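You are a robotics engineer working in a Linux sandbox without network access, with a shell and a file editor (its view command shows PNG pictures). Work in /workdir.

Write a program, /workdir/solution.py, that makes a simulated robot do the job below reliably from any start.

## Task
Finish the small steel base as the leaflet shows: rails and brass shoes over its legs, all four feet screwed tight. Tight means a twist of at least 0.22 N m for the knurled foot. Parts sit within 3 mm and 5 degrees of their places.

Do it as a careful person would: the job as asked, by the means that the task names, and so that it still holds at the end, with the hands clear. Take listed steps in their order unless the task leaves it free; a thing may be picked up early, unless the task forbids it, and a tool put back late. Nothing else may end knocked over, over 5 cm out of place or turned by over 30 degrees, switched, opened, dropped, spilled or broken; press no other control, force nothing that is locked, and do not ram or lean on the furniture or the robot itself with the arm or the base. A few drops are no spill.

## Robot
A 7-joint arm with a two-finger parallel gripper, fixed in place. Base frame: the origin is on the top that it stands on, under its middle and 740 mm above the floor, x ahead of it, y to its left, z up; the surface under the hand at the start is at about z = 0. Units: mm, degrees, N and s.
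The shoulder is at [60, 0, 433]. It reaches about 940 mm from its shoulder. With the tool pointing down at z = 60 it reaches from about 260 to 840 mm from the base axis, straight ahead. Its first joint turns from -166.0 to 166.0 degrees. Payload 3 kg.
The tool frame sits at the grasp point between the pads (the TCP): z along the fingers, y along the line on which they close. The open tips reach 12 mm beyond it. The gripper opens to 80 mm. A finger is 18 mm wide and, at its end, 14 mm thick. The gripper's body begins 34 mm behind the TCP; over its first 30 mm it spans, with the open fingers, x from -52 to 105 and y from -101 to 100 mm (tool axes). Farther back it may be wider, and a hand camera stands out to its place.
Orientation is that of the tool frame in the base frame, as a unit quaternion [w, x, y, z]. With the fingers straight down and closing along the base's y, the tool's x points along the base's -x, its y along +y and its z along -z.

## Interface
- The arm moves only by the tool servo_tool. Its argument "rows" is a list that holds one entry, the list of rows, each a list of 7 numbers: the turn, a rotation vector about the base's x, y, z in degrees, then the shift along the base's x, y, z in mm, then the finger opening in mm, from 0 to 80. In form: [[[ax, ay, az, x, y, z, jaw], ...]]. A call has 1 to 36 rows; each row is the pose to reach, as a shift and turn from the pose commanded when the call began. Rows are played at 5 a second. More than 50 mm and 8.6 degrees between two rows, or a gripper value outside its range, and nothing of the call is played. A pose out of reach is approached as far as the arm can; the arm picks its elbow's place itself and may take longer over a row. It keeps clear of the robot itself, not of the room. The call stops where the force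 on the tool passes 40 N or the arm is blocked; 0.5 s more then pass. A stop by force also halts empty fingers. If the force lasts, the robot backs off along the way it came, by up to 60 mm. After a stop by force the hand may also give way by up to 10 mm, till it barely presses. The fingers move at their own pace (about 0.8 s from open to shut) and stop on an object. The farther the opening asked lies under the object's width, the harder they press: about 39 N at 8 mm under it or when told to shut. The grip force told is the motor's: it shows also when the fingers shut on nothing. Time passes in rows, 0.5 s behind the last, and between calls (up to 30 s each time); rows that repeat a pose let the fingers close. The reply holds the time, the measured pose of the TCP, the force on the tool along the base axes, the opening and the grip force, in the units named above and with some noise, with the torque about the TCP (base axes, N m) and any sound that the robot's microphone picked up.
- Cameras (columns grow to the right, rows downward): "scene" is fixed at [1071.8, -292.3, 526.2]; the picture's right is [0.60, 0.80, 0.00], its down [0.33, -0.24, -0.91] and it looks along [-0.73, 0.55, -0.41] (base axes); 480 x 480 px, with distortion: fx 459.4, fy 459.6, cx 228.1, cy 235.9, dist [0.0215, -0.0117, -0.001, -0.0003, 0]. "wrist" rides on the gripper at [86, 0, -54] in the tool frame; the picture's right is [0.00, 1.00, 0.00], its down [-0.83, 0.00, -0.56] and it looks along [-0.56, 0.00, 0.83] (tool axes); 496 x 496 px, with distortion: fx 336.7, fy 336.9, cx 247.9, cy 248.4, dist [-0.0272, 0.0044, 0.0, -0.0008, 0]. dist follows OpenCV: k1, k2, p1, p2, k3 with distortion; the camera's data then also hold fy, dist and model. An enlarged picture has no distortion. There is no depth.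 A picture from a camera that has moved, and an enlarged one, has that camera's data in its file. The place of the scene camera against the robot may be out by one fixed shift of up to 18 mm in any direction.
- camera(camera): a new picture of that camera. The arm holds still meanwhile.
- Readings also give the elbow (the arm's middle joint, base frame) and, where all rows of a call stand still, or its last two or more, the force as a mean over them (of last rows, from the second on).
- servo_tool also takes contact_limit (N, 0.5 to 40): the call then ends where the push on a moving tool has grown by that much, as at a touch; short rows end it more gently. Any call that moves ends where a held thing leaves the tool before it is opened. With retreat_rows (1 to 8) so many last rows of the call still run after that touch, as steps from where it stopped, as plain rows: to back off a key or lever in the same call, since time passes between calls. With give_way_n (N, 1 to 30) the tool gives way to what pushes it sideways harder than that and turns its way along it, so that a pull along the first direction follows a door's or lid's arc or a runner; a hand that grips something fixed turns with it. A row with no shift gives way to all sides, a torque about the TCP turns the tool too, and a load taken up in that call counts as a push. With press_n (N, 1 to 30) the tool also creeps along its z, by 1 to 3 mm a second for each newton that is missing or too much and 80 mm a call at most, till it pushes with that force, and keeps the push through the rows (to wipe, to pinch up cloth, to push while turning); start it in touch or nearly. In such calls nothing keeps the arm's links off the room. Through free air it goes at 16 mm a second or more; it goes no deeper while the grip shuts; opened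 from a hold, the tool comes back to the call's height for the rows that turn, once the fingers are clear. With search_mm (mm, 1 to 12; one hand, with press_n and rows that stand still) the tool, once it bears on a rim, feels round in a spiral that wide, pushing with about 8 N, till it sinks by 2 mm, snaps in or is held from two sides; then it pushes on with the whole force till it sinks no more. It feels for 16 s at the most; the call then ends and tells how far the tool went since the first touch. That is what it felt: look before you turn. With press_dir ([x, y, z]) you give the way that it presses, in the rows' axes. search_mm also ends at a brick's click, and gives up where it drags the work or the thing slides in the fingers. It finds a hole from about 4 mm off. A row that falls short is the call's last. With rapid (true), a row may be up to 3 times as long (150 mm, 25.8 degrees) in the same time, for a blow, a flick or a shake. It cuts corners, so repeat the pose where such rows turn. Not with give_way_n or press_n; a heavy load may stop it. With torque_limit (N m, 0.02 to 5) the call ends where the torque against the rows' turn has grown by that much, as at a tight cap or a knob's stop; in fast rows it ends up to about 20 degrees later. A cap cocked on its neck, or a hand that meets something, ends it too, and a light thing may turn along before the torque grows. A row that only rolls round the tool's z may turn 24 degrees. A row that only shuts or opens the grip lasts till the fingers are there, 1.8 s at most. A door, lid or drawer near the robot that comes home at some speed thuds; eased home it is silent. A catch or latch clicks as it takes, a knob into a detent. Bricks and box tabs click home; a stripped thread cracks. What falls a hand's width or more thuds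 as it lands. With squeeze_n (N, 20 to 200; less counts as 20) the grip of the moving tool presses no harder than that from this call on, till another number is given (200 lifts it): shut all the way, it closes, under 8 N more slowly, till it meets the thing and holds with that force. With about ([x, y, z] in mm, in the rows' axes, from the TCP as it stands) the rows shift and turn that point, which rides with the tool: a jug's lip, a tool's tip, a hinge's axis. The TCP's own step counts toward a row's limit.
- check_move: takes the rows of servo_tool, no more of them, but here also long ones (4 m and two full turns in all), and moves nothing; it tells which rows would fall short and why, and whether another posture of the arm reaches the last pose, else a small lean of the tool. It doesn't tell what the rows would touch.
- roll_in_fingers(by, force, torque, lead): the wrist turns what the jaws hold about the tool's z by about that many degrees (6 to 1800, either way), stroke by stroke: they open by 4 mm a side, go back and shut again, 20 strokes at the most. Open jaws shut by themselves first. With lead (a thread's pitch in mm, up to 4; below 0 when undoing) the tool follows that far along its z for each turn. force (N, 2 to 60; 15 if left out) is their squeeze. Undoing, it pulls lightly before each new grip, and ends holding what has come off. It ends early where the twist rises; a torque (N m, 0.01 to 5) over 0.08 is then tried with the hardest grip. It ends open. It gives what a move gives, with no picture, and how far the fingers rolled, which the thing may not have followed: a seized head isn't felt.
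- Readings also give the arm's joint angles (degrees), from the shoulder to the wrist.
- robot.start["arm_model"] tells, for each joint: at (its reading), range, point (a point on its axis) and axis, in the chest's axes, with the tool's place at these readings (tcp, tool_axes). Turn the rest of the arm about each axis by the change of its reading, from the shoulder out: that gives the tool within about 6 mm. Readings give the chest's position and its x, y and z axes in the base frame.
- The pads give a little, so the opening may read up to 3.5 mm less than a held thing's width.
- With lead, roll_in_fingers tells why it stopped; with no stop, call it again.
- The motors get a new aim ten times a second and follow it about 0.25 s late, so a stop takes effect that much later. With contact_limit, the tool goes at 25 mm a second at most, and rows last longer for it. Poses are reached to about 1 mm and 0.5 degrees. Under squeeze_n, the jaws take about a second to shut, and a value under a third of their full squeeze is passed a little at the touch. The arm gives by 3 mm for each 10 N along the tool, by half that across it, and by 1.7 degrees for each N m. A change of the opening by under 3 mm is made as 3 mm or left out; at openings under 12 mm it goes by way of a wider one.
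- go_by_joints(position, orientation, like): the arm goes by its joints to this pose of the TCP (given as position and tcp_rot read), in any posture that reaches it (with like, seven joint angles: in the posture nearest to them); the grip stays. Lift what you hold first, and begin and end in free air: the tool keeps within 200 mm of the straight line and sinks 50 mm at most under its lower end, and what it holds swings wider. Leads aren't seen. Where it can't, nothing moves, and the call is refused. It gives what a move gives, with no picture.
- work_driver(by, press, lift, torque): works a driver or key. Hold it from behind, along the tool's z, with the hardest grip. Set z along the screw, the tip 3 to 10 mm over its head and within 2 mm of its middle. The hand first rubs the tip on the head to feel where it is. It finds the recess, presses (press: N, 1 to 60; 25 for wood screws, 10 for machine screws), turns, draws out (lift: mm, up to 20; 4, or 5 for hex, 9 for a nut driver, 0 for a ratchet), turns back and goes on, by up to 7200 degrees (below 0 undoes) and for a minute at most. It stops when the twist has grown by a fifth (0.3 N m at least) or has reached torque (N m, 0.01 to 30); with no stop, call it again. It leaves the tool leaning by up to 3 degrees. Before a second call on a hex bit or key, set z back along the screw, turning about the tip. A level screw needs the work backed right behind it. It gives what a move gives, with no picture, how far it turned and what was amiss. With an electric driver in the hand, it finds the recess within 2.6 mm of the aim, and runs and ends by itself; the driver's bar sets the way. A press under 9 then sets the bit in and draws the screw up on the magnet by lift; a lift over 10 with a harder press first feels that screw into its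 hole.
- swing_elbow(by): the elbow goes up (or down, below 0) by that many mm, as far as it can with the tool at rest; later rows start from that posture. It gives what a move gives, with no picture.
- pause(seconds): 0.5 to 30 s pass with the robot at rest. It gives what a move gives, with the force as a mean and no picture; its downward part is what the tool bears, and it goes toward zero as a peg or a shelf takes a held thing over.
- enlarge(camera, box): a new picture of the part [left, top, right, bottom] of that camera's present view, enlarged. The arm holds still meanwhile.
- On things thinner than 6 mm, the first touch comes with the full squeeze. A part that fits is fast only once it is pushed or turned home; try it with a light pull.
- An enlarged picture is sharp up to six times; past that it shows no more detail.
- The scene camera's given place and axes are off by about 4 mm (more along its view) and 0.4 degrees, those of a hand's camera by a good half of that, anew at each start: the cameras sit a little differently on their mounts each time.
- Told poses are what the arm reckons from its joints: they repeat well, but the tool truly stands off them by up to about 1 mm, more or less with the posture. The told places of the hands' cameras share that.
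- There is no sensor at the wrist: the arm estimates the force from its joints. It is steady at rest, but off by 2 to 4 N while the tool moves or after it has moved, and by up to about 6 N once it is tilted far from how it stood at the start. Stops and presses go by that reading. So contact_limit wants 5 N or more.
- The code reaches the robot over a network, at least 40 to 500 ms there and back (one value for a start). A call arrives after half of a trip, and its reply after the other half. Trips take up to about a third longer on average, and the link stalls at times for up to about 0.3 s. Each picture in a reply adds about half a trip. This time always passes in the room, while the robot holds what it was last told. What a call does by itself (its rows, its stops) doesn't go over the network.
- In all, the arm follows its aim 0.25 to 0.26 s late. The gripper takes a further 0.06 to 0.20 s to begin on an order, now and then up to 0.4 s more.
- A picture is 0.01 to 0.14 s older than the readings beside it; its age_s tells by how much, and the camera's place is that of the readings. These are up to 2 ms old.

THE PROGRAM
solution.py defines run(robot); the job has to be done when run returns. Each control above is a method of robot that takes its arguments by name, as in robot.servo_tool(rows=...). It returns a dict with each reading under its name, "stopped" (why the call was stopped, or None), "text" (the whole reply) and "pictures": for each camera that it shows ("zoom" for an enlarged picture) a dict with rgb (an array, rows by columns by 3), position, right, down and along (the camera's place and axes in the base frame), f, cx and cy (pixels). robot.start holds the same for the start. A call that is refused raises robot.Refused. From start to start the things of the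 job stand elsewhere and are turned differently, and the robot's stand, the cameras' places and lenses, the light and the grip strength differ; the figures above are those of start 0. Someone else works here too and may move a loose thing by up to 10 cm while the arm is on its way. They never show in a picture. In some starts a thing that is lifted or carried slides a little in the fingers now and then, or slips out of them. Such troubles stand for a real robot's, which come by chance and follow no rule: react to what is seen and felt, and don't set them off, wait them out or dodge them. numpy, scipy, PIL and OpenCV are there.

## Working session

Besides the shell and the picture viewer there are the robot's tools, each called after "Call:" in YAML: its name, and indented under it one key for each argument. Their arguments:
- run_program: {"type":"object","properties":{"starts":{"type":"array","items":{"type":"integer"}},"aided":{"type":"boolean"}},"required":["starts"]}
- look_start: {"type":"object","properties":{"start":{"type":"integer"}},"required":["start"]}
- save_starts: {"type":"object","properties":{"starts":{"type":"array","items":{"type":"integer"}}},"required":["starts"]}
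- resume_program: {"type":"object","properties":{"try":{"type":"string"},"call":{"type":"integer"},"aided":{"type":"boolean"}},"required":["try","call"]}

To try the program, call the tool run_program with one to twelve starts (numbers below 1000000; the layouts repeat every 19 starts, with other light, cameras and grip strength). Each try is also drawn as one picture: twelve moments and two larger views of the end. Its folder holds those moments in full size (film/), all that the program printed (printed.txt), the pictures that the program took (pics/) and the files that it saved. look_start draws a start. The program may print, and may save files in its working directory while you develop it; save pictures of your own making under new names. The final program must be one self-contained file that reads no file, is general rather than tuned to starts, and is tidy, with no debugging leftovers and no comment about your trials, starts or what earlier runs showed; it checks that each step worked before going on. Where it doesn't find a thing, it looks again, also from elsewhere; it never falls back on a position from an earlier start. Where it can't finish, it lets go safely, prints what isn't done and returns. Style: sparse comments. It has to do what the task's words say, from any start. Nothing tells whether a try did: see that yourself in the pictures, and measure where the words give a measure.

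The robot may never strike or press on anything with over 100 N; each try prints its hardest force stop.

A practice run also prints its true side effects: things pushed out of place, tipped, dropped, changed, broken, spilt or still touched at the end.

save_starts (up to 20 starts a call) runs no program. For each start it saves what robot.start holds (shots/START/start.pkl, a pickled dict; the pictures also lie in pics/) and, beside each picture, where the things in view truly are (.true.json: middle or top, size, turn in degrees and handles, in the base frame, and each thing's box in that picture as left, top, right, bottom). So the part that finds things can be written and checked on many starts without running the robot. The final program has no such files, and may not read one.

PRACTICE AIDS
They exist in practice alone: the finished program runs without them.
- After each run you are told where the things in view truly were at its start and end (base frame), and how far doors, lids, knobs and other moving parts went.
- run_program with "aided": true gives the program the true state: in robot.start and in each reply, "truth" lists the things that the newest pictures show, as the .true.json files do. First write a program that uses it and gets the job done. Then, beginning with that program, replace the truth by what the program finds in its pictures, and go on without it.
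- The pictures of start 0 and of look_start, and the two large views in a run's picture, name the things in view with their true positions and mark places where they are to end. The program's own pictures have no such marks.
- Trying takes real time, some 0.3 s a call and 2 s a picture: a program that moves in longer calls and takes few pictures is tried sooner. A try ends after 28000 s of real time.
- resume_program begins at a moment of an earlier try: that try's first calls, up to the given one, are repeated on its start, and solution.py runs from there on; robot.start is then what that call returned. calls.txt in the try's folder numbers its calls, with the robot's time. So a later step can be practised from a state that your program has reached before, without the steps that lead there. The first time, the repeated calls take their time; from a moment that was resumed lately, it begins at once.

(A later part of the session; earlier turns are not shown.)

```bash
cd /workdir/dev; cat p2_arm.py p3_room.py
```

```text
# ---------------------------------------------------------------- moving

class Trouble(Exception):
    """A step didn't work."""


class Missing(Trouble):
    """A thing isn't where it was looked for."""


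def tool(yaw, tilt=0.0):
    """Fingers down with the camera looking towards yaw; tilt swings the fingers away from there, the camera up."""
    return rz(yaw) * ry(180 + tilt)


def fingers(jaw, pose=Pose([0, 0, 0])):
    return [Solid(x, (s * jaw / 2, s * (jaw / 2 + thick)), z, pose)
            for s in (-1, 1) for x, thick, z in ((9.5, 14, (-6, 12)), (10.5, 19, (-20, -6)), (11, 26, (-37, -20)))]


@functools.lru_cache
def finger_skin(jaw):
    return np.vstack([s.skin(6) for s in fingers(jaw)])


PALM = np.vstack([s.skin(14) for s in (
    Solid(23, 102, (-60, -34)), Solid(30, 101, (-103, -60)), Solid((-52, -30), 17, (-98, -56)),
    Solid((30, 75), 22, (-90, -56)), Solid((75, 108), 22, (-90, -46)), Solid(25, 90, (-160, -103)),
    Solid(47, 47, (-260, -103), is_round=True))])
WRIST = np.vstack([s.skin(18) for s in (  # x along the forearm, z along the sixth joint
    Solid(53, 53, (-50, 132), is_round=True), Solid((-200, 0), 36, (55, 122)), Solid((-330, -170), 52, 55))])
ELBOW = Solid(68, 68, (-100, 100), is_round=True).skin(25)
UPPER_ARM, FOREARM, FOLDED, CRUISE = 326.6, 392.8, 216.0, 305.0


def told_pose(reply):
    return Pose(reply["position"], Rot.from_quat(np.roll(reply["tcp_rot"], -1)))


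def blend(a, b, t):
    return Pose(a.p + t * (b.p - a.p), Rot.from_rotvec(t * (b.R * a.R.inv()).as_rotvec()) * a.R)


def steps(path, mm, deg):
    """Poses along path(0..1), easing in and out, no farther apart than given."""
    n = 1
    while True:
        t = np.linspace(0, 1, n + 1)
        poses = [path(s) for s in t - 0.6 * np.sin(2 * np.pi * t) / (2 * np.pi)]
        worst = max(max(norm(a.p - b.p) / mm, angle(a.R, b.R) / deg) for a, b in zip(poses, poses[1:]))
        if worst <= 1:
            return poses[1:]
        n = max(n + 1, int(n * worst))


def straight(*poses, mm=40.0, deg=8.0):
    return [p for a, b in zip(poses, poses[1:]) for p in steps(functools.partial(blend, a, b), mm, deg)]


class Reach:
    """The arm's geometry."""

    def __init__(self, start):
        model, chest = start["arm_model"], np.array(start["chest axes"])
        self.pivots, self.hinges = model["point"] @ chest + start["chest position"], model["axis"] @ chest
        self.hinges /= np.linalg.norm(self.hinges, axis=1, keepdims=True)
        self.home, self.limits, self.shoulder = np.array(model["at"]), np.array(model["range"]).T, self.pivots[1]
        self.tcp = told_pose(start).p, told_pose(start).R.as_matrix()

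    def forward(self, joints):
        """The tool's place and axes, then a point on each joint's axis, and that axis."""
        R, p, pivots, hinges = np.eye(3), np.zeros(3), [], []
        for pivot, hinge, turn in zip(self.pivots, self.hinges, np.radians(joints - self.home)):
            pivots.append(R @ pivot + p)
            hinges.append(R @ hinge)
            R = R @ cv2.Rodrigues(hinge * turn)[0]
            p = pivots[-1] - R @ pivot
        return R @ self.tcp[0] + p, R @ self.tcp[1], np.array(pivots), np.array(hinges)

    def place(self, joints):
        p, R, _, _ = self.forward(joints)
        return Pose(p, Rot.from_matrix(R))

    def links(self, joints):
        """Points all over the wrist, the forearm and the elbow."""
        _, _, pivots, hinges = self.forward(joints)
        return np.vstack([pivots[i] + points @ [hinges[i - 1], np.cross(hinges[i], hinges[i - 1]), hinges[i]]
                          for i, points in ((5, WRIST), (3, ELBOW))])

    def trace(self, joints, poses):
        """The joint angles with which the servo follows the poses. None where it can't."""
        low, high, found = np.minimum(self.limits[0] + 1, joints - 0.5), np.maximum(self.limits[1] - 1, joints + 0.5), []
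        for pose in poses:
            axes = pose.R.as_matrix()
            for _ in range(30):
                p, R, pivots, hinges = self.forward(joints)
                error = np.r_[(pose.p - p) / 1000, cv2.Rodrigues(axes @ R.T)[0].ravel()]
                if norm(error[:3]) < 0.001 and norm(error[3:]) < 0.01:
                    break
                jac = np.vstack([np.cross(hinges, p - pivots).T / 1000, hinges.T])
                step = np.degrees(jac.T @ np.linalg.solve(jac @ jac.T + 1e-5 * np.eye(6), error))
                joints = joints + step / max(np.abs(step).max() / 6, 1)
            else:
                return None
            if (joints < low).any() or (joints > high).any():
                return None
            found.append(joints)
        return found

    def posture(self, pose):
        """The joint angles for a pose high up, with the elbow up. None where there are none."""
        w, a, b = self.wrist(pose) - self.shoulder, UPPER_ARM, FOREARM
        d, z = norm(w), rz(-bearing(w)).apply(pose.axis(2))
        lift, fold = np.degrees(np.arccos(np.clip([(a * a + d * d - b * b) / (2 * a * d),
                                                   (a * a + b * b - d * d) / (2 * a * b)], -1, 1)))
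        shoulder, elbow = slant(w) - lift - 14.6, 206.7 - fold
        wrist = 180 - shoulder - elbow - np.degrees(np.arctan2(z[0], -z[2]))
        joints = np.clip([bearing(w), shoulder, 0, elbow, 0, wrist, -self.polar(pose)[3]], *self.limits)
        found = self.trace(joints, [pose])
        return None if found is None else found[0]

    def polar(self, pose):
        """Radius, bearing and height about the shoulder, then the hand's roll and lean against that bearing."""
        d = pose.p - self.shoulder
        local = rz(-bearing(d)) * pose.R * ry(180)
        q = local.as_quat()
        roll = wrap(np.degrees(2 * np.arctan2(q[2], q[3])) - 45) + 45
        return np.r_[norm(d[:2]), bearing(d), pose.p[2], roll, (local * rz(-roll)).as_rotvec()]

    def unpolar(self, v):
        return Pose(self.shoulder * [1, 1, 0] + rz(v[1]).apply([v[0], 0, v[2]]),
                    rz(v[1]) * Rot.from_rotvec(v[4:]) * rz(v[3]) * ry(180))

    def arc(self, *poses, mm=45.0):
        """Round the robot rather than through it, and the way round that the wrist can roll."""
        marks = [self.polar(p) for p in poses]
        return [self.unfold(p, FOLDED) for a, b in zip(marks, marks[1:])
                for p in steps(lambda t: self.unpolar(a + t * (b - a)), mm, 8.0)]

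    def unfold(self, pose, distance=FOLDED + 12):
        """The pose, moved outward where the arm can't fold that far."""
        while norm(self.wrist(pose) - self.shoulder) < distance:
            pose = pose + rz(bearing(pose.p - self.shoulder)).apply([3.0, 0, 0])
        return pose

    def above(self, pose, radius=330.0, height=CRUISE):
        """The place at cruising height from which the hand comes down to this pose."""
        v = self.polar(pose)
        v[0], v[2], v[3] = np.clip(v[0], radius, 750), max(v[2], height), np.clip(v[3], -103, 193)
        return self.unfold(self.unpolar(v))

    def wrist(self, pose):
        back = pose.p - 207 * pose.axis(2)
        inward = np.cross(pose.axis(2), np.cross(back - self.shoulder, UP))
        return back + 88 * inward / norm(inward)

    def spare(self, pose):
        """About how many mm the pose lies inside the arm's reach."""
        distance = norm(self.wrist(pose) - self.shoulder)
        return min(1.5 * (distance - FOLDED), UPPER_ARM + FOREARM - 2 - distance, 3 * (158 - abs(self.polar(pose)[3] - 45)))


class Arm(Reach):
    """goal is the pose last commanded, at the one last measured."""

    def __init__(self, robot):
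        super().__init__(robot.start)
        self.robot = robot
        self.read(robot.start)
        self.goal, self.jaw = self.at, 80.0
        self.camera = self.at.inv() * View(robot.start["pictures"]["wrist"]).pose

    def read(self, reply):
        self.at, self.opening, self.twist = told_pose(reply), reply["opening"], reply["moment"][2]
        self.joints = np.array(reply["joint angles"])
        return reply.get("stopped")

    def rows(self, poses):
        return [[[*map(float, (p.R * self.goal.R.inv()).as_rotvec(degrees=True)), *map(float, p.p - self.goal.p),
                  float(self.jaw)] for p in poses]]

    def play(self, poses, jaw=None, may_stop=False, **options):
        """Runs the poses. Gives why they were stopped, or None."""
        self.jaw = self.jaw if jaw is None else jaw
        for i in range(0, len(poses), 36):
            path = [self.goal, *poses[i:i + 36]]
            stopped = self.read(self.robot.servo_tool(rows=self.rows(path[1:]), **options))
            self.goal = path[-1]
            if stopped and "row's line" in stopped:
                passed = (blend(a, b, t) for a, b in zip(path, path[1:]) for t in np.linspace(0, 1, 9))
                self.goal = min(passed, key=lambda p: norm(p.p - self.at.p) + angle(p.R, self.at.R))
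            if (stopped and "row's line" not in stopped) or norm(self.at.p - self.goal.p) > 7:
                self.goal, stopped = self.at, stopped or "it fell short"
            if stopped and not may_stop:
                raise Trouble("the arm was stopped: " + stopped.split(";")[0])
            if stopped:
                return stopped
        return None

    def move(self, *poses, mm=40.0, deg=8.0, rest=0, **options):
        return self.play(straight(self.goal, *poses, mm=mm, deg=deg) + [poses[-1]] * rest, **options)

    def feel(self, *poses, limit=6.0):
        """Goes slowly till something is touched. Tells whether it was."""
        stopped = self.move(*poses, mm=4.0, deg=2.0, rest=1, may_stop=True, contact_limit=limit)
        if stopped and "the force on the tool" not in stopped:
            raise Trouble("the arm was stopped: " + stopped.split(";")[0])
        return bool(stopped)

    def grip(self, jaw, **options):
        self.play([self.goal] * 4, jaw=jaw, **options)

    def trim(self):
        """At rest in free air: takes in part of what lies between the commanded and the measured pose."""
        self.goal = Pose(blend(self.goal, self.at, 0.45).p, blend(self.goal, self.at, 0.3).R)

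    def swing(self, pose, joints, splits=3):
        """Goes by the joints, in shorter stages where the robot refuses a long one."""
        try:
            stopped = self.read(self.robot.go_by_joints(position=pose.p.tolist(), like=joints.tolist(),
                                                        orientation=np.roll(pose.R.as_quat(), 1).tolist()))
        except self.robot.Refused as refusal:
            note('swing refused', self.joints.round(), joints.round(), str(refusal)[:150])  # DBG
            if not splits:
                raise Trouble(f"the arm didn't go by its joints: {refusal}") from None
            halfway = (self.joints + joints) / 2
            self.swing(self.place(halfway), halfway, splits - 1)
            return self.swing(pose, joints, splits - 1)
        if np.abs(self.joints - joints).max() > 15: note('swing off', self.joints.round(), joints.round())  # DBG
        self.goal = self.at if stopped else pose
        if stopped:
            raise Trouble("the arm was stopped: " + stopped.split(";")[0])

    def can_follow(self, poses):
        poses = [poses[i] for i in sorted(set(np.linspace(0, len(poses) - 1, 36).astype(int)))]
        try:
            text = self.robot.check_move(rows=self.rows(poses))["text"]
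            if "would fall short" in text: note('check', text[text.find('('):][:110])  # DBG
            return "would fall short" not in text
        except self.robot.Refused:
            return False


class Eyes:
    def __init__(self, arm):
        self.arm, self.robot, self.mount = arm, arm.robot, np.zeros(6)
        self.lens = self.robot.start["pictures"]["wrist"]

    def expected(self, pose):
        """The view that the hand's camera has from this pose of the tool."""
        camera = pose * self.arm.camera
        right, down, along = camera.R.as_matrix().T
        picture = dict(self.lens, position=camera.p, right=right, down=down, along=along)
        return View(picture, self.mount, fingers(self.arm.opening, pose))

    def taken(self, picture):
        self.arm.at = View(picture).pose * self.arm.camera.inv()
        return View(picture, self.mount, fingers(self.arm.opening, self.arm.at))

    def wide(self):
        return self.taken(self.robot.camera(camera="wrist")["pictures"]["wrist"])

    def zoom(self, points, margin):
        """An enlarged view of these points and that many mm about them."""
        view, points = self.expected(self.arm.at), np.atleast_2d(points)
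        uv = np.clip(view.project(points), 0, view.size)
        half = np.ptp(uv, axis=0).max() / 2 + margin * view.scale(points.mean(0))
        if half > 0.4 * view.size:
            return self.wide()
        half = int(max(half, view.size / 12 + 1))
        u, v = np.clip((uv.min(0) + uv.max(0)) / 2, half, view.size - half).astype(int).tolist()
        reply = self.robot.enlarge(camera="wrist", box=[u - half, v - half, u + half, v + half])
        return self.taken(reply["pictures"]["zoom"])

    def post(self, point, yaw, tilt, distance, slope, side=0.0):
        """The tool's pose with the camera that far from the point, looking at it slope degrees off the vertical."""
        eye = point + (rz(yaw) * ry(-slope)).apply([0, side, distance])
        return Pose(eye - tool(yaw, tilt).apply(self.arm.camera.p), tool(yaw, tilt))

    def spot(self, kind, point, doubt):
        """Finds a round thing near the point. Gives its place and the view, or None."""
        reach = doubt + kind.size[0] / 2 + 2
        view = self.zoom(point, reach + 2)
        slack = (4, 4, 5, 0, 0, 0) if kind is HEAD else (2, 2, 0, 0, 0, 0)
        for pose in Plan(view, point, reach, kind.step).peaks(kind)[:3]:
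            share, pose = fit(view, kind.outline, pose, slack, (2.5, 1.5) * (kind is HEAD) + (1.0, 0.6, 0.4))
            note('spot', kind.name, round(share, 2), (pose.p - point).round(1))  # DBG
            if share > 0.5:
                return pose.p, view
        return None

    def calibrate(self, ring, go):
        """Looks at one leg's ring from all round to learn how the camera truly sits on the hand."""
        ahead, sights = bearing(ring - self.arm.shoulder), []
        for yaw, *rest in ((180, 34, 330, 0, 0), (180, 0, 130, 15, 0), (90, 0, 130, 45, 0), (90, 0, 230, 12, 80),
                           (0, 0, 130, 15, -45), (0, -15, 150, 50, 0), (0, 25, 130, 0, 0), (-85, 0, 130, 15, 0),
                           (-85, 0, 130, 50, 40)):
            pose = self.post(ring, ahead + yaw, *rest)
            if self.arm.spare(pose) > 0:
                go(pose)
                found = self.spot(RING, ring, 10)
                if found:
                    sights.append((found[1].picture, found[1].project(found[0])))
        if len(sights) < 6:
            raise Trouble("the leg's ring wasn't seen often enough to check the camera")

        def misses(x):
            views = [View(picture, x[:6]) for picture, _ in sights]
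            off = [(v.project(x[6:]) - uv) / v.scale(x[6:]) for v, (_, uv) in zip(views, sights)]
            return np.r_[np.ravel(off) / 0.12, x[:3] / 0.4, x[3:6] / 2.5, (x[8] - LEG_TOP) / 1.0]

        self.mount = least_squares(misses, np.r_[np.zeros(6), ring], loss="soft_l1").x[:6]
        note('calib', len(sights), self.mount)  # DBG


# ---------------------------------------------------------------- what is where

STAND = [Solid((-190, 150), (-125, 217), (60, 100)), Solid(125, 125, (0, 60), is_round=True),
         Solid((-187, -133), (143, 197), (100, 1200), is_round=True), Solid((-100, 60), 85, (100, 520)),
         Solid((-20, 140), 80, (100, 520), is_round=True)]
BEHIND = [((-540, -55), (0, 200), (0, 320), Pose([0, 148, -LEG_TOP], Rot.from_euler("x", -31, degrees=True))),  # the leaflet
          (1500, (0, 130), (0, 1200), Pose([0, 370, -LEG_TOP]))]  # the wall
SLOTS = {LONG: [Pose([0, s * SPAN_Y / 2, -46]) for s in (-1, 1)],
         SHORT: [Pose([s * SPAN_X / 2, 0, -32], rz(90)) for s in (-1, 1)],
         SHOE: [Pose(leg + 2.6 * UP) for leg in LEGS],
         FOOT: [Pose(leg + 22.6 * UP) for leg in LEGS]}


class Part:
    def __init__(self, kind, pose):
        self.kind, self.pose = kind, pose

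    @property
    def middle(self):
        return self.pose(self.kind.middle)

    @property
    def lean(self):
        return slant(self.pose.axis(2))

    @property
    def rest(self):
        return min((tilt for tilt, _ in self.kind.rests), key=lambda tilt: abs(tilt - self.lean))

    def solids(self):
        length, width, height = self.kind.size
        if self.kind is FOOT:
            return [Solid(r, r, z, self.pose, True) for r, z in ((18, (-14, 0)), (8.5, (-20, -14)), (4, (-35, -20)))]
        if self.kind is BASE:
            return [Solid(length / 2, width / 2, (-height, 23 - height), self.pose)] + [
                Solid(r, r, z, self.pose * Pose(leg)) for leg in LEGS for r, z in ((19, (-68, -60)), (12, (-height, 0)))]
        return [Solid(length / 2, width / 2, (-height, 0), self.pose)]

    def skin(self, step=9.0):
        return np.vstack([s.skin(step) for s in self.solids()])

    def overlaps(self, solids):
        return gap(np.vstack([self.skin(), self.middle]), solids) < -4


class Room:
    """The base (its pose lies amid the tops of its legs), the filled slots, the loose parts and the bare table."""
    CELL, CORNER = 5.0, np.array([-550.0, -900.0])

    def __init__(self, eyes):
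        self.eyes, self.base, self.rack, self.fixed = eyes, None, None, list(STAND)
        self.filled, self.loose, self.table, self.wood = set(), [], np.zeros((361, 361), bool), None

    def open_slots(self, kind):
        return [i for i in range(len(SLOTS[kind])) if (kind, i) not in self.filled]

    def slot(self, kind, i):
        return self.base * SLOTS[kind][i]

    def parts(self, kind):
        return [p for p in self.loose if p.kind is kind]

    def missing(self, kind):
        return len(self.open_slots(kind)) - len(self.parts(kind))

    def solids(self, *without):
        parts = [Part(kind, pose) for kind, pose in ((BASE, self.base), (RACK, self.rack)) if pose]
        parts += [Part(kind, self.slot(kind, i)) for kind, i in self.filled]
        return self.fixed + [s for p in parts + self.loose if p not in without for s in p.solids()]

    def cells(self, points):
        return np.clip(np.rint((points[..., :2] - self.CORNER) / self.CELL), 0, len(self.table) - 1).astype(np.int32)

    def elbow_room(self, solids=()):
        """A function that tells how far points lie from anything but bare table."""
        bare = cv2.morphologyEx(self.table.astype(np.uint8), cv2.MORPH_CLOSE, np.ones((5, 5), np.uint8))
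        for solid in solids:
            cv2.fillConvexPoly(bare, cv2.convexHull(self.cells(solid.skin(1e4 if not solid.is_round else 8))), 0)
        distance = cv2.distanceTransform(bare, cv2.DIST_L2, 5) * self.CELL
        return lambda points: distance.T[tuple(np.moveaxis(self.cells(points), -1, 0))]

    def fit_rails(self, view):
        """Refits the base by the rails that are on it. Tells whether they were seen."""
        def outline(eye):
            edges = []
            for kind, slot in ((kind, SLOTS[kind][i]) for kind, i in self.filled if kind in RAILS):
                points, tangents = kind.outline(slot.inv()(eye))
                keep = ~hidden(eye, slot(points), [s for s in solids if s.middle[2] + s.extent[2] > slot.p[2] + 1])
                edges.append((slot(points[keep]), slot.R.apply(tangents[keep])))
            return join(*edges)

        solids = [s for kind, i in self.filled for s in Part(kind, SLOTS[kind][i]).solids()]
        solids += [Solid(14, 14, (-60, 0), Pose(leg)) for leg in LEGS]
        share, pose = fit(view, outline, self.base, (4, 4, 0, 0, 0, 2), (6, 3, 1.5), give=1.0)
        note('fit_rails', round(share, 2), pose.p, round(pose.yaw, 1))  # DBG
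        if share > 0.5:
            self.base = pose
        return share > 0.5

    def holds(self, kind, i):
        """Whether the outline and the tint of a rail or shoe are seen in this slot."""
        slot = self.slot(kind, i)
        view = self.eyes.zoom(Part(kind, slot).skin(30), 18)
        solids = [s for s in self.solids() if s.middle[2] + s.extent[2] > slot.p[2] + 1] + view.fingers
        solids += [Solid(15, 15, (-60, 0), self.base * Pose(leg)) for leg in LEGS if kind in RAILS]
        plan = Plan(view, slot(kind.middle), kind.size[0] / 2 + 45, 0.8, solids)
        poses = [fit(view, kind.outline, start, (2, 2, 3, 0.3, 0.3, 1.5), (2.5, 1.2, 0.6), solids)[1]
                 for start in (slot, plan.align(kind, slot, 8)[1])]
        share, pose = best_of((support(view, kind.outline, pose, solids, 0.6).mean(), pose) for pose in poses)
        face = pose(kind.face)
        face = face[view.shows(face) & ~hidden(view.eye, face, solids)]
        if share < 0.55 or not len(face):
            note('height', kind.name, i, round(share, 2))  # DBG
            return False
        light, red, blue = (tones(sample(view.rgb, view.project(face)[None])[0]) - self.wood).T
        tint = np.maximum(kind.tint(light, red, blue), kind.tint(0, red, blue)).mean()
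        note('height', kind.name, i, round(share, 2), round(tint, 2), pose.p - slot.p)  # DBG
        return tint > 0.42 and pose.p[2] - slot.p[2] < 3.5

    def locate(self, part, view):
        """Refits a part that lies about where it was. Tells whether it is there."""
        kind, solids, upward = part.kind, self.solids(part), np.abs(part.pose.R.inv().apply(UP))
        plan = Plan(view, part.middle, kind.size[0] / 2 + 45, 0.8, solids + view.fingers)
        flat = kind is not FOOT and upward.max() > 0.9999
        slack = (*(3 - 2.2 * upward), *(3 * upward if flat else (3, 3, 3 * (kind is not FOOT))))
        share, pose = best_of(fit(view, kind.outline, start, slack, (2.5, 1.2, 0.6), solids, 0.6)
                              for start in (part.pose, plan.align(kind, part.pose, 9)[1]))
        note('locate', part.kind.name, round(share, 2), (pose.p - part.pose.p).round(1))  # DBG
        if share > kind.sure:
            part.pose = pose
        return share > kind.sure

    def identify(self, kind, pose, *without):
        """Takes a closer look at what may be a part, and finds how it lies. Gives the part or None."""
        solids, middle, fits = self.solids(*without), pose(kind.middle), []
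        view = self.eyes.zoom(Part(kind, pose).skin(1e4), 30)
        plan, ray = Plan(view, middle, kind.size[0] / 2 + 40, 1.0, solids + view.fingers), middle - view.eye
        racked = kind is FOOT and self.rack and gap(middle[None] * [1, 1, 0], Part(RACK, self.rack).solids()) < 10
        for tilt, height in kind.rests:
            height += 4.3 * (bool(racked) and not tilt)
            at = view.eye + ray * (height - view.eye[2]) / ray[2]
            yaws = (pose.yaw + np.arange(-3, 4) if kind in RAILS else range(0, 360, 15) if 0 < tilt < 180 else
                    range(0, 90, 10) if kind is SHOE else [0])
            aligned = sorted((plan.align(kind, kind.lying(at, yaw, tilt, height), 16) for yaw in yaws), key=lambda a: -a[0])
            for _, start in aligned[:3 if 0 < tilt < 180 else 1]:
                upward = np.abs(start.R.inv().apply(UP))
                slack = (*(3 - 2.2 * upward), *((4, 4, 0) if kind is FOOT else 4 * upward))
                share, found = fit(view, kind.outline, start, slack, (2.5, 1.2, 0.7), solids, 0.7)
                if kind in RAILS and share < 0.65:
                    loosely = fit(view, kind.outline, start, (10, 8, 15, 6, 8, 3), (8, 4, 2, 1.2), solids, 0.7)
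                    share, found = best_of([(share, found), (loosely[0] - 0.12, loosely[1])])
                seen = len(visible(view, kind.outline, found, solids)[0]) / len(kind.outline(found.inv()(view.eye))[0])
                fits.append((share - 0.08 * (tilt > 0) - max(0.6 - seen, 0), Part(kind, found)))
        share, part = best_of(fits)
        note('identify', kind.name, np.round([f[0] for f in fits], 2), part.middle.round(0), round(part.lean))  # DBG
        return part if share > max(kind.sure, 0.52) else None

    def scan(self, ease=1.0):
        """From high up: drops the parts that are gone and adds those that are new."""
        view = self.eyes.wide()
        centre = view.ground(0)
        near = Plan(view, centre, 330, 3, self.solids() + view.fingers)
        self.wood = np.median(tones(near.rgb)[near.seen], axis=0)

        def peaks(kind, solids, ease=1.0):
            return Plan(view, centre + UP * kind.size[2], 520, kind.step, solids + view.fingers).peaks(kind, self.wood, ease)

        if self.rack is None:
            self.rack = next(iter(peaks(RACK, self.solids(*self.loose))), None)
        for kind in filter(self.open_slots, SLOTS):
            found = peaks(kind, self.solids(*self.loose), ease)
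            for part in self.parts(kind):
                skin = part.skin(30)
                in_sight = view.shows(skin, 10) & ~hidden(view.eye, skin, self.solids(*self.loose) + view.fingers)
                stays = part.lean < 15 and any(
                    norm((p.p - part.pose.p)[:2]) < 4 and (kind is FOOT or abs(wrap(p.yaw - part.pose.yaw, 90)) < 8)
                    for p in found)
                if not stays and in_sight.mean() > 0.6:
                    again = self.identify(kind, part.pose, part)
                    self.loose.remove(part)
                    self.loose += [again] if again else []
            tries = 2 + 2 * self.missing(kind)
            for pose in found:
                guess = Part(kind, pose)
                known = [s for p in self.loose if p.kind is kind or p.kind not in RAILS for s in p.solids()]
                if tries and self.missing(kind) > 0 and not guess.overlaps(known + STAND):
                    tries -= 1
                    part = self.identify(kind, pose)
                    if part and not part.overlaps(known):
                        self.loose.append(part)
        whole = Plan(view, [*(self.CORNER + 900), 0], 900, self.CELL, view.fingers)
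        light, red, blue = np.moveaxis(tones(whole.rgb) - self.wood, -1, 0)
        wood = (np.abs(red) < 0.07) & (np.abs(blue + 0.03) < 0.1) & (light > -1.1) & (light < 0.4)
        self.table |= whole.seen & (wood | whole.shade(self.solids()))
```

```bash
cd /workdir/dev; cat p4_plan.py
```

```text
# ---------------------------------------------------------------- planning

TIPPING, PINCH = 108, 15  # a lean at which a part on its head falls over; the wall at a rail's end


def cheapest(options, judge, enough=12):
    """options are (cost, ...); judge refuses one, or gives a further cost and its result. Gives both for the best."""
    best = None
    for cost, *option in sorted(options, key=lambda o: o[0]):
        if best and (cost >= best[0] - 1 or not enough):
            break
        verdict = judge(*option)
        enough -= bool(verdict)
        if verdict and (not best or cost + verdict[0] < best[0]):
            best = cost + verdict[0], verdict[1]
    return best


def depth(tilt):
    """How far the fingertips reach below the grasp point."""
    return 12 * np.cos(np.radians(tilt)) + 9.5 * abs(np.sin(np.radians(tilt)))


class Grasp:
    """grip is the tool's pose in the part's frame; lifts are the moves, in the room's frame, that free the part."""

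    def __init__(self, part, grip, width, jaw, lifts):
        self.part, self.grip, self.width, self.jaw, self.lifts = part, grip, width, jaw, lifts


class Planner:
    def __init__(self, arm, room):
        self.arm, self.room, self.refused = arm, room, []

    def approach(self, pose):
        """The way in to a grasp: from where it is last looked at, down, and then along the fingers."""
        near = pose + pose.axis(2) * -38
        look = Pose([*near.p[:2], pose.p[2] + 62], pose.R)
        return [self.arm.unfold(look), self.arm.unfold(near, FOLDED + 3), pose]

    def clearance(self, poses, jaw, solids, held=None, own=()):
        """The least room that the hand, and the points held in it, have along the poses."""
        least = 30.0
        for pose in poses:
            palm = pose(PALM)
            least = min(least, palm[:, 2].min(), gap(palm, [*solids, *own], least),
                        gap(pose(finger_skin(round(jaw))), solids, least) + 3.5)
            if held is not None:
                least = min(least, gap(pose(held), solids, least) + 3.5)
            if least < 0:
                break
        return least

    def arm_room(self, postures, solids):
        """The least room that the arm's links have in these postures."""
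        return min(min(gap(points, solids, 30), points[:, 2].min()) for points in map(self.arm.links, postures))

    def rehearse(self, joints, poses, solids):
        """The least room that the arm's links have along the poses, and the joint angles at their end."""
        postures = None if joints is None else self.arm.trace(joints, poses)
        return (-99, None) if postures is None else (self.arm_room(postures, solids), postures[-1])

    def descend(self, poses, jaw, solids, own=()):
        """A cost for coming down along these poses, and the joint angles there. None where it can't be done."""
        arm, spare = self.arm, min(map(self.arm.spare, poses))
        room = self.clearance(poses[::-1], jaw, solids, own=own) if spare > 0 else 0
        if room < 4.5:
            return None
        top = arm.above(poses[0])
        down = arm.arc(top, poses[0])
        if self.clearance(down, jaw, solids) < 4.5:
            return None
        links, joints = self.rehearse(arm.posture(top), down + straight(*poses), solids)
        if links < 4.5:
            return None
        return max(25 - spare, 0) / 2 + 2 * max(11 - min(room, links), 0) + max(abs(joints[4]) - 45, 0) / 8, joints

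    def route(self, pose, then, jaw, solids, held):
        """A free way to the pose, from which the arm can go on along then.

        Gives the poses to play first, the pose and posture to swing to (or None), and the poses to play last.
        """
        arm, pace = self.arm, 45.0 if held is None else 35.0
        need = min(self.clearance([arm.goal, pose], jaw, solids, held) - 1.5, 14)

        def room(joints, path, then=()):
            links, joints = self.rehearse(joints, path, solids)
            if links > -99 and then and arm.trace(joints, then) is None:
                return -99, None
            return min(links, self.clearance(path, jaw, solids, held)), joints

        def options():
            tidy = arm.posture(arm.above(arm.goal))
            if tidy is not None and abs(wrap(arm.joints[0] - tidy[0])) < 50:
                ways = [()] * (norm((pose.p - arm.goal.p)[:2]) < 280 and angle(pose.R, arm.goal.R) < (60 if held is None else 15))
                ways += [(arm.above(arm.goal, r, 215), arm.above(pose, r, 215)) for r in (330, 430) if held is not None]
                for marks in ways:
                    path = arm.arc(arm.goal, *marks, pose, mm=pace)
                    free, joints = room(arm.joints, path, then)
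                    if free > -99 and abs(joints[2]) < 60 and abs(joints[4]) < 100:
                        yield free, (path, None, [])
            for z, (first, last) in itertools.product((CRUISE, CRUISE + 70), ((330, 330), (430, 330), (430, 430), (520, 520))):
                start, end = arm.above(arm.goal, first, z), arm.above(pose, last, z)
                up, down, there = arm.arc(arm.goal, start, mm=pace), arm.arc(end, pose, mm=pace), arm.posture(end)
                for path in [up + arm.arc(start, end, mm=pace)] * (held is not None) + [up]:
                    free, joints = room(arm.joints, path)
                    if joints is not None and there is not None:
                        swing = np.linspace(joints, there, 3 + int(np.abs(there - joints).max() / 9))
                        free = min(free, self.arm_room(swing, solids), room(there, down, then)[0],
                                   self.clearance(list(map(arm.place, swing)), jaw, solids, held))
                        yield free, (path, (end, there), down)

        best = -99, None
        for option in options():
            best = max(best, option, key=lambda o: o[0])
            if best[0] >= need:
                break
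        note('route', round(best[0]), round(need), best[1] and (len(best[1][0]), best[1][1] is not None, len(best[1][2]))) if best[0] < need else 0  # DBG
        return best[1] if best[0] >= min(need, 3) else None

    def holds(self, part):
        """Ways to take the part: cost, tool pose, width between the pads, and whether it can be fitted so."""
        kind, pose = part.kind, part.pose
        if kind in RAILS:
            end = kind.size[0] / 2 - 28
            for turn, hole, tilt in itertools.product((0, 180), range(32, int(2 * end - 25), 6), (10, 0, 20, -10, 30, 40)):
                grasp = pose * spin(rz(turn)) * Pose([end - hole, 0, depth(tilt) - 12.2], tool(180, tilt))
                cost = abs(tilt - 10) / 3 + abs(hole - 68) / 8 + max(abs(end - hole) - 60, 0) / 4
                yield cost, grasp, 44, 44 <= hole <= 80 and tilt >= 0
            return
        standing = abs(part.lean - 90) > 45
        first = pose.yaw if standing else bearing(pose.axis(2))
        floor = RACK.size[2] * (kind is FOOT and part.middle[2] > 29)
        for yaw, tilt, back in itertools.product(range(0, 360, 15 if standing else 90),
                                                 (0, 7, -7, 15, -15, 24, -24, 33, 42, 49, 56), (0, 6)):
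            endwise = not standing and yaw % 180 > 0
            corner = np.radians(abs(wrap(yaw, 90))) if kind is SHOE else 0
            point = pose([0, 0, -kind.size[2] / 2]) if endwise else part.middle
            point[2] = max(part.middle[2] + (9.3 if kind is SHOE and standing else 3 * (part.lean < 45)), floor + depth(tilt) + 2.2)
            if back and (floor or not standing or part.lean > 90):
                continue
            grasp = Pose(point, tool(first + yaw, tilt)) * Pose([0, 0, -back])
            askew = slant(-grasp.R.inv().apply(pose.axis(2)))
            width = kind.size[2] + 2 if endwise else kind.size[1] * (np.cos(corner) + np.sin(corner))
            cost = abs(tilt) / 6 + askew / 4 + 8 * endwise + 14 * corner + back
            yield cost, grasp, int(width + 0.5), askew < 58 and not corner

    def seat(self, kind, grip, jaw):
        """The best open slot for a part held so. Gives the cost, and the slot's number and the part's turn in it."""
        solids = self.room.solids(*self.room.loose)
        turns = range(0, 360, 180 if kind in RAILS else 90 if kind is SHOE else 30)

        def judge(i, turn):
            pose = self.room.slot(kind, i) * spin(rz(turn)) * grip
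            found = self.descend([pose + UP * 100, pose + UP * 45, pose], jaw, solids)
            return found and (found[0], (i, turn))

        return cheapest([(abs(self.arm.polar(self.room.slot(kind, i) * spin(rz(turn)) * grip)[3] - 20) / 50, i, turn)
                           for i in self.room.open_slots(kind) for turn in turns], judge)

    def lifts(self, part, pose, joints, width, solids):
        """How to get the part up and away; from under the robot's plate it has to go sideways first."""
        arm, skin = self.arm, part.skin()
        skin = skin[np.min([s.distance(skin) for s in solids], axis=0) > -1]
        held, need = pose.inv()(skin), min(gap(skin, solids) + 2.5, 9)
        options = [(abs(rise - 90) / 100, [Pose(arm.unfold(pose + UP * z).p - pose.p) for z in (25, rise)])
                   for rise in (90, 160, 40)]
        options += [(2 + back / 40, [Pose(UP * 6), *(Pose(p.p - pose.p) for p in (aside, arm.unfold(aside + UP * 70)))])
                    for back in (25, 50) for aside in [pose + UP * 6 + pose.axis(2) * -back] if slant(-pose.axis(2)) > 20]
        if gap(skin, STAND, 70) < 70:
            pitches = (0, 15, 25, 35) if part.kind in RAILS else (0,)
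            for pitch, yaw, shift, up in itertools.product(pitches, range(0, 360, 45), (20, 35, 50, 70, 90, 115), (10, 26)):
                out = rz(part.pose.yaw + yaw).apply([1, 0, 0])
                if (not pitch or yaw % 180 == 0) and out @ (part.middle - arm.shoulder) > 0:
                    heel = Pose(part.middle - out * part.kind.size[0] / 2)
                    free = heel * Pose(out * shift + UP * up, Rot.from_rotvec(np.cross(out, UP) * pitch, degrees=True)) * heel.inv()
                    options += [(3 + shift / 15 + pitch / 12 + (rise + up) / 200, [Pose(UP * (up - 2)), free, free + UP * rise + out * on])
                                for rise, on in ((70, 0), (70, 20), (140, 20))]

        def judge(moves):
            marks = [pose] + [m * pose for m in moves]
            if min(map(arm.spare, marks)) < 0 or self.clearance(marks[::-1], width, solids, held) < min(need, 4.5):
                return None
            path = straight(*marks, mm=22)
            if self.clearance(path, width, solids, held) < min(need, 4.5):
                return None
            path += arm.arc(marks[-1], arm.above(marks[-1], 430 if part.kind is LONG else 330))
            room = self.clearance(path[3:], width, solids, held)
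            links, after = self.rehearse(joints, path, solids) if room > min(need, 4.5) else (0, None)
            return links > 4.5 and abs(after[4]) < 90 and (max(min(need + 4, 13) - room, 0) / 2, moves)

        return cheapest(options, judge, 4)

    def grasp(self, part, to_fit=True, without=(), suits=None):
        """The best grasp of a part, one that it can be fitted with if so asked. Gives the cost and the grasp."""
        solids, own = self.room.solids(part, *without), part.solids()

        def judge(pose, width, play):
            if any(norm(pose.p - p.p) < 12 and angle(pose.R, p.R) < 8 for p in self.refused):
                return None
            if self.clearance([pose], part.kind.size[1], solids) < 4:
                return None
            found, grip = self.descend(self.approach(pose), width + play, solids, own), part.pose.inv() * pose
            seat = found and (self.seat(part.kind, grip, width + 10) if to_fit else (0,))
            lifts = seat and self.lifts(part, pose, found[1], width, solids)
            if lifts and (suits is None or suits(grip)):
                return found[0] + seat[0] + lifts[0], Grasp(part, grip, width, width + play, lifts[1])
            return None

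        options = [(cost + abs(self.arm.polar(pose)[3] - 20) / 50 + extra, pose, width, play)
                   for cost, pose, width, fits in self.holds(part) if fits or not to_fit
                   for extra, play in ((0, 14), (2, 9), (6, 5))]
        return cheapest(options, judge, 6)

    def berth(self, part, grip, lean, away_from=None, handy=True):
        """A tool pose that sets the held part down on bare table at that lean; if handy, ready to be fitted."""
        held, solids = grip.inv(), self.room.solids(part)
        tilt = min(range(-58, 59), key=lambda t: abs(slant(tool(0, t).apply(held.axis(2))) - lean) + abs(t) / 500)
        if abs(slant(tool(0, tilt).apply(held.axis(2))) - lean) > 5:
            return None
        room, need = self.room.elbow_room(solids), 14 if part.kind in RAILS else 42
        ticks = np.arange(-400, 401, 25)
        spots = part.middle * [1, 1, 0] + np.array([[x, y, 0] for x in ticks for y in ticks])
        spots = spots[np.abs(np.linalg.norm((spots - self.arm.shoulder)[:, :2], axis=1) - 530) < 200]
        if away_from:
            spots = spots[np.min([s.distance(spots) for s in away_from.solids()], axis=0) > 130]
        options, now = [], (part.pose * grip).R
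        for yaw in range(0, 360, 15 if part.kind in RAILS else 45):
            there = Part(part.kind, spin(tool(yaw, tilt)) * held)
            skin = there.skin(20)
            origin = -np.r_[there.middle[:2], skin[:, 2].min()]
            least = room(spots[:, None] + skin + origin).min(1)
            options += [(norm(spot - part.middle) + angle(tool(yaw, tilt), now) / 2 + 2 * max(need + 30 - free, 0),
                         Pose(spot + origin, tool(yaw, tilt))) for spot, free in zip(spots, least) if free > need]
        checks = 25
        for _, pose in sorted(options, key=lambda o: o[0]):
            found = self.descend([pose + UP * 130, pose + UP * 60, pose], part.kind.size[1] + 14, solids)
            if found and found[0] == 0:
                there = Part(part.kind, pose * held)
                if lean == TIPPING:
                    there.pose = part.kind.lying(there.middle, bearing(there.pose.axis(2)), *part.kind.rests[1])
                if not handy or self.grasp(there, without=[part]):
                    return pose
                checks -= 1
                if not checks:
                    break
        return None

    def pinches(self, part):
        """Ways to pinch a rail's end, with one finger in its hole: cost and tool pose."""
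        for turn, yaw, tilt in itertools.product((0, 180), (90, -90), (0, 10, -10, 18, -18, 24, -24, 30, 36)):
            end = part.pose * spin(rz(turn)) * Pose([part.kind.size[0] / 2 - 7.5, 0, 0], rz(yaw))
            yield abs(tilt) / 4, end * Pose([7 * np.sin(np.radians(tilt)), 0, depth(tilt) - 9.5], tool(0, tilt))

    def tow(self, part, without=()):
        """For a rail that can't be gripped across: a pinch whose lifts slide it over the table to a better place."""
        arm, solids, skin = self.arm, self.room.solids(part, *without), part.skin(15)
        bare, need = self.room.elbow_room(), min(gap(skin, solids) - 1, 8)
        pinches = [(cost + found[0], pose, found[1]) for cost, pose in self.pinches(part)
                   if not any(norm(pose.p - p.p) < 12 and angle(pose.R, p.R) < 4 for p in self.refused)
                   for found in [self.descend(self.approach(pose), PINCH + 12, solids)] if found]
        pinches.sort(key=lambda p: p[0])

        def worth(there):
            radius = norm((there.middle - arm.shoulder)[:2])
            return max(radius - 700, 420 - radius, 0) / 4 + max(110 - gap(there.skin(30), solids, 110), 0) / 8

        options = []
        for length, way, turn in itertools.product((30, 55, 80, 110, 150), range(0, 360, 30), (0, 12, -12, 25, -25, 45, -45)):
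            move = Pose(part.middle + rz(part.pose.yaw + way).apply([length, 0, 0]), rz(turn)) * Pose(-part.middle)
            there = Part(part.kind, move * part.pose)
            if worth(there) < worth(part) + 3 and bare(move(skin)).min() >= min(bare(skin).min(), 15):
                options.append((worth(there) + length / 40 + abs(turn) / 12, move, there))
        fallback, checks = None, 8
        for _, move, there in sorted(options, key=lambda o: o[0]):
            for _, pose, joints in pinches[:6]:
                path = straight(pose, move * pose, mm=20, deg=4)
                if (min(gap((p * pose.inv())(skin), solids) for p in path) < need
                        or self.clearance(path + self.approach(path[-1]), PINCH + 12, solids) < 6
                        or self.rehearse(joints, path + self.approach(path[-1])[::-1], solids)[0] < 6):
                    continue
                found = Grasp(part, part.pose.inv() * pose, PINCH, PINCH + 12, [Pose(UP * 2.5), move + UP * 2.5])
                after, checks = self.grasp(there, without=[part, *without]), checks - 1
                if after and after[0] < 14:
                    return found
                fallback = max(fallback or (-999,), (-after[0] if after else -worth(there) - 100, found), key=lambda f: f[0])
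                break
            if not checks:
                break
        return fallback and fallback[1]

    def shut_in(self, part):
        """Whether a shoe or foot will be much harder to take once the rails are on."""
        if part.kind in RAILS or gap(part.skin(), Part(BASE, self.room.base).solids(), 100) >= 100:
            return False
        later = copy.copy(self.room)
        later.filled = {(kind, i) for kind in (*RAILS, SHOE)[:2 + (part.kind is FOOT)] for i in range(len(SLOTS[kind]))}
        now, then = (Planner(self.arm, room).grasp(part, False, room.loose) for room in (self.room, later))
        return bool(now) and (not then or then[0] > now[0] + 18)

    def blockers(self, part):
        """The loose parts that have to go before this one can be got at."""
        def free(without):
            return self.grasp(part, False, without) or (part.kind in RAILS and self.tow(part, without))

        gaps = {p: gap(part.skin(), p.solids(), 160) for p in self.room.loose if p is not part}
        near = sorted((p for p in gaps if gaps[p] < 160), key=lambda p: -gaps[p])
        if not free(near):
            return []
        for other in list(near):
            if free([p for p in near if p is not other]):
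                near.remove(other)
        return near[::-1]
```

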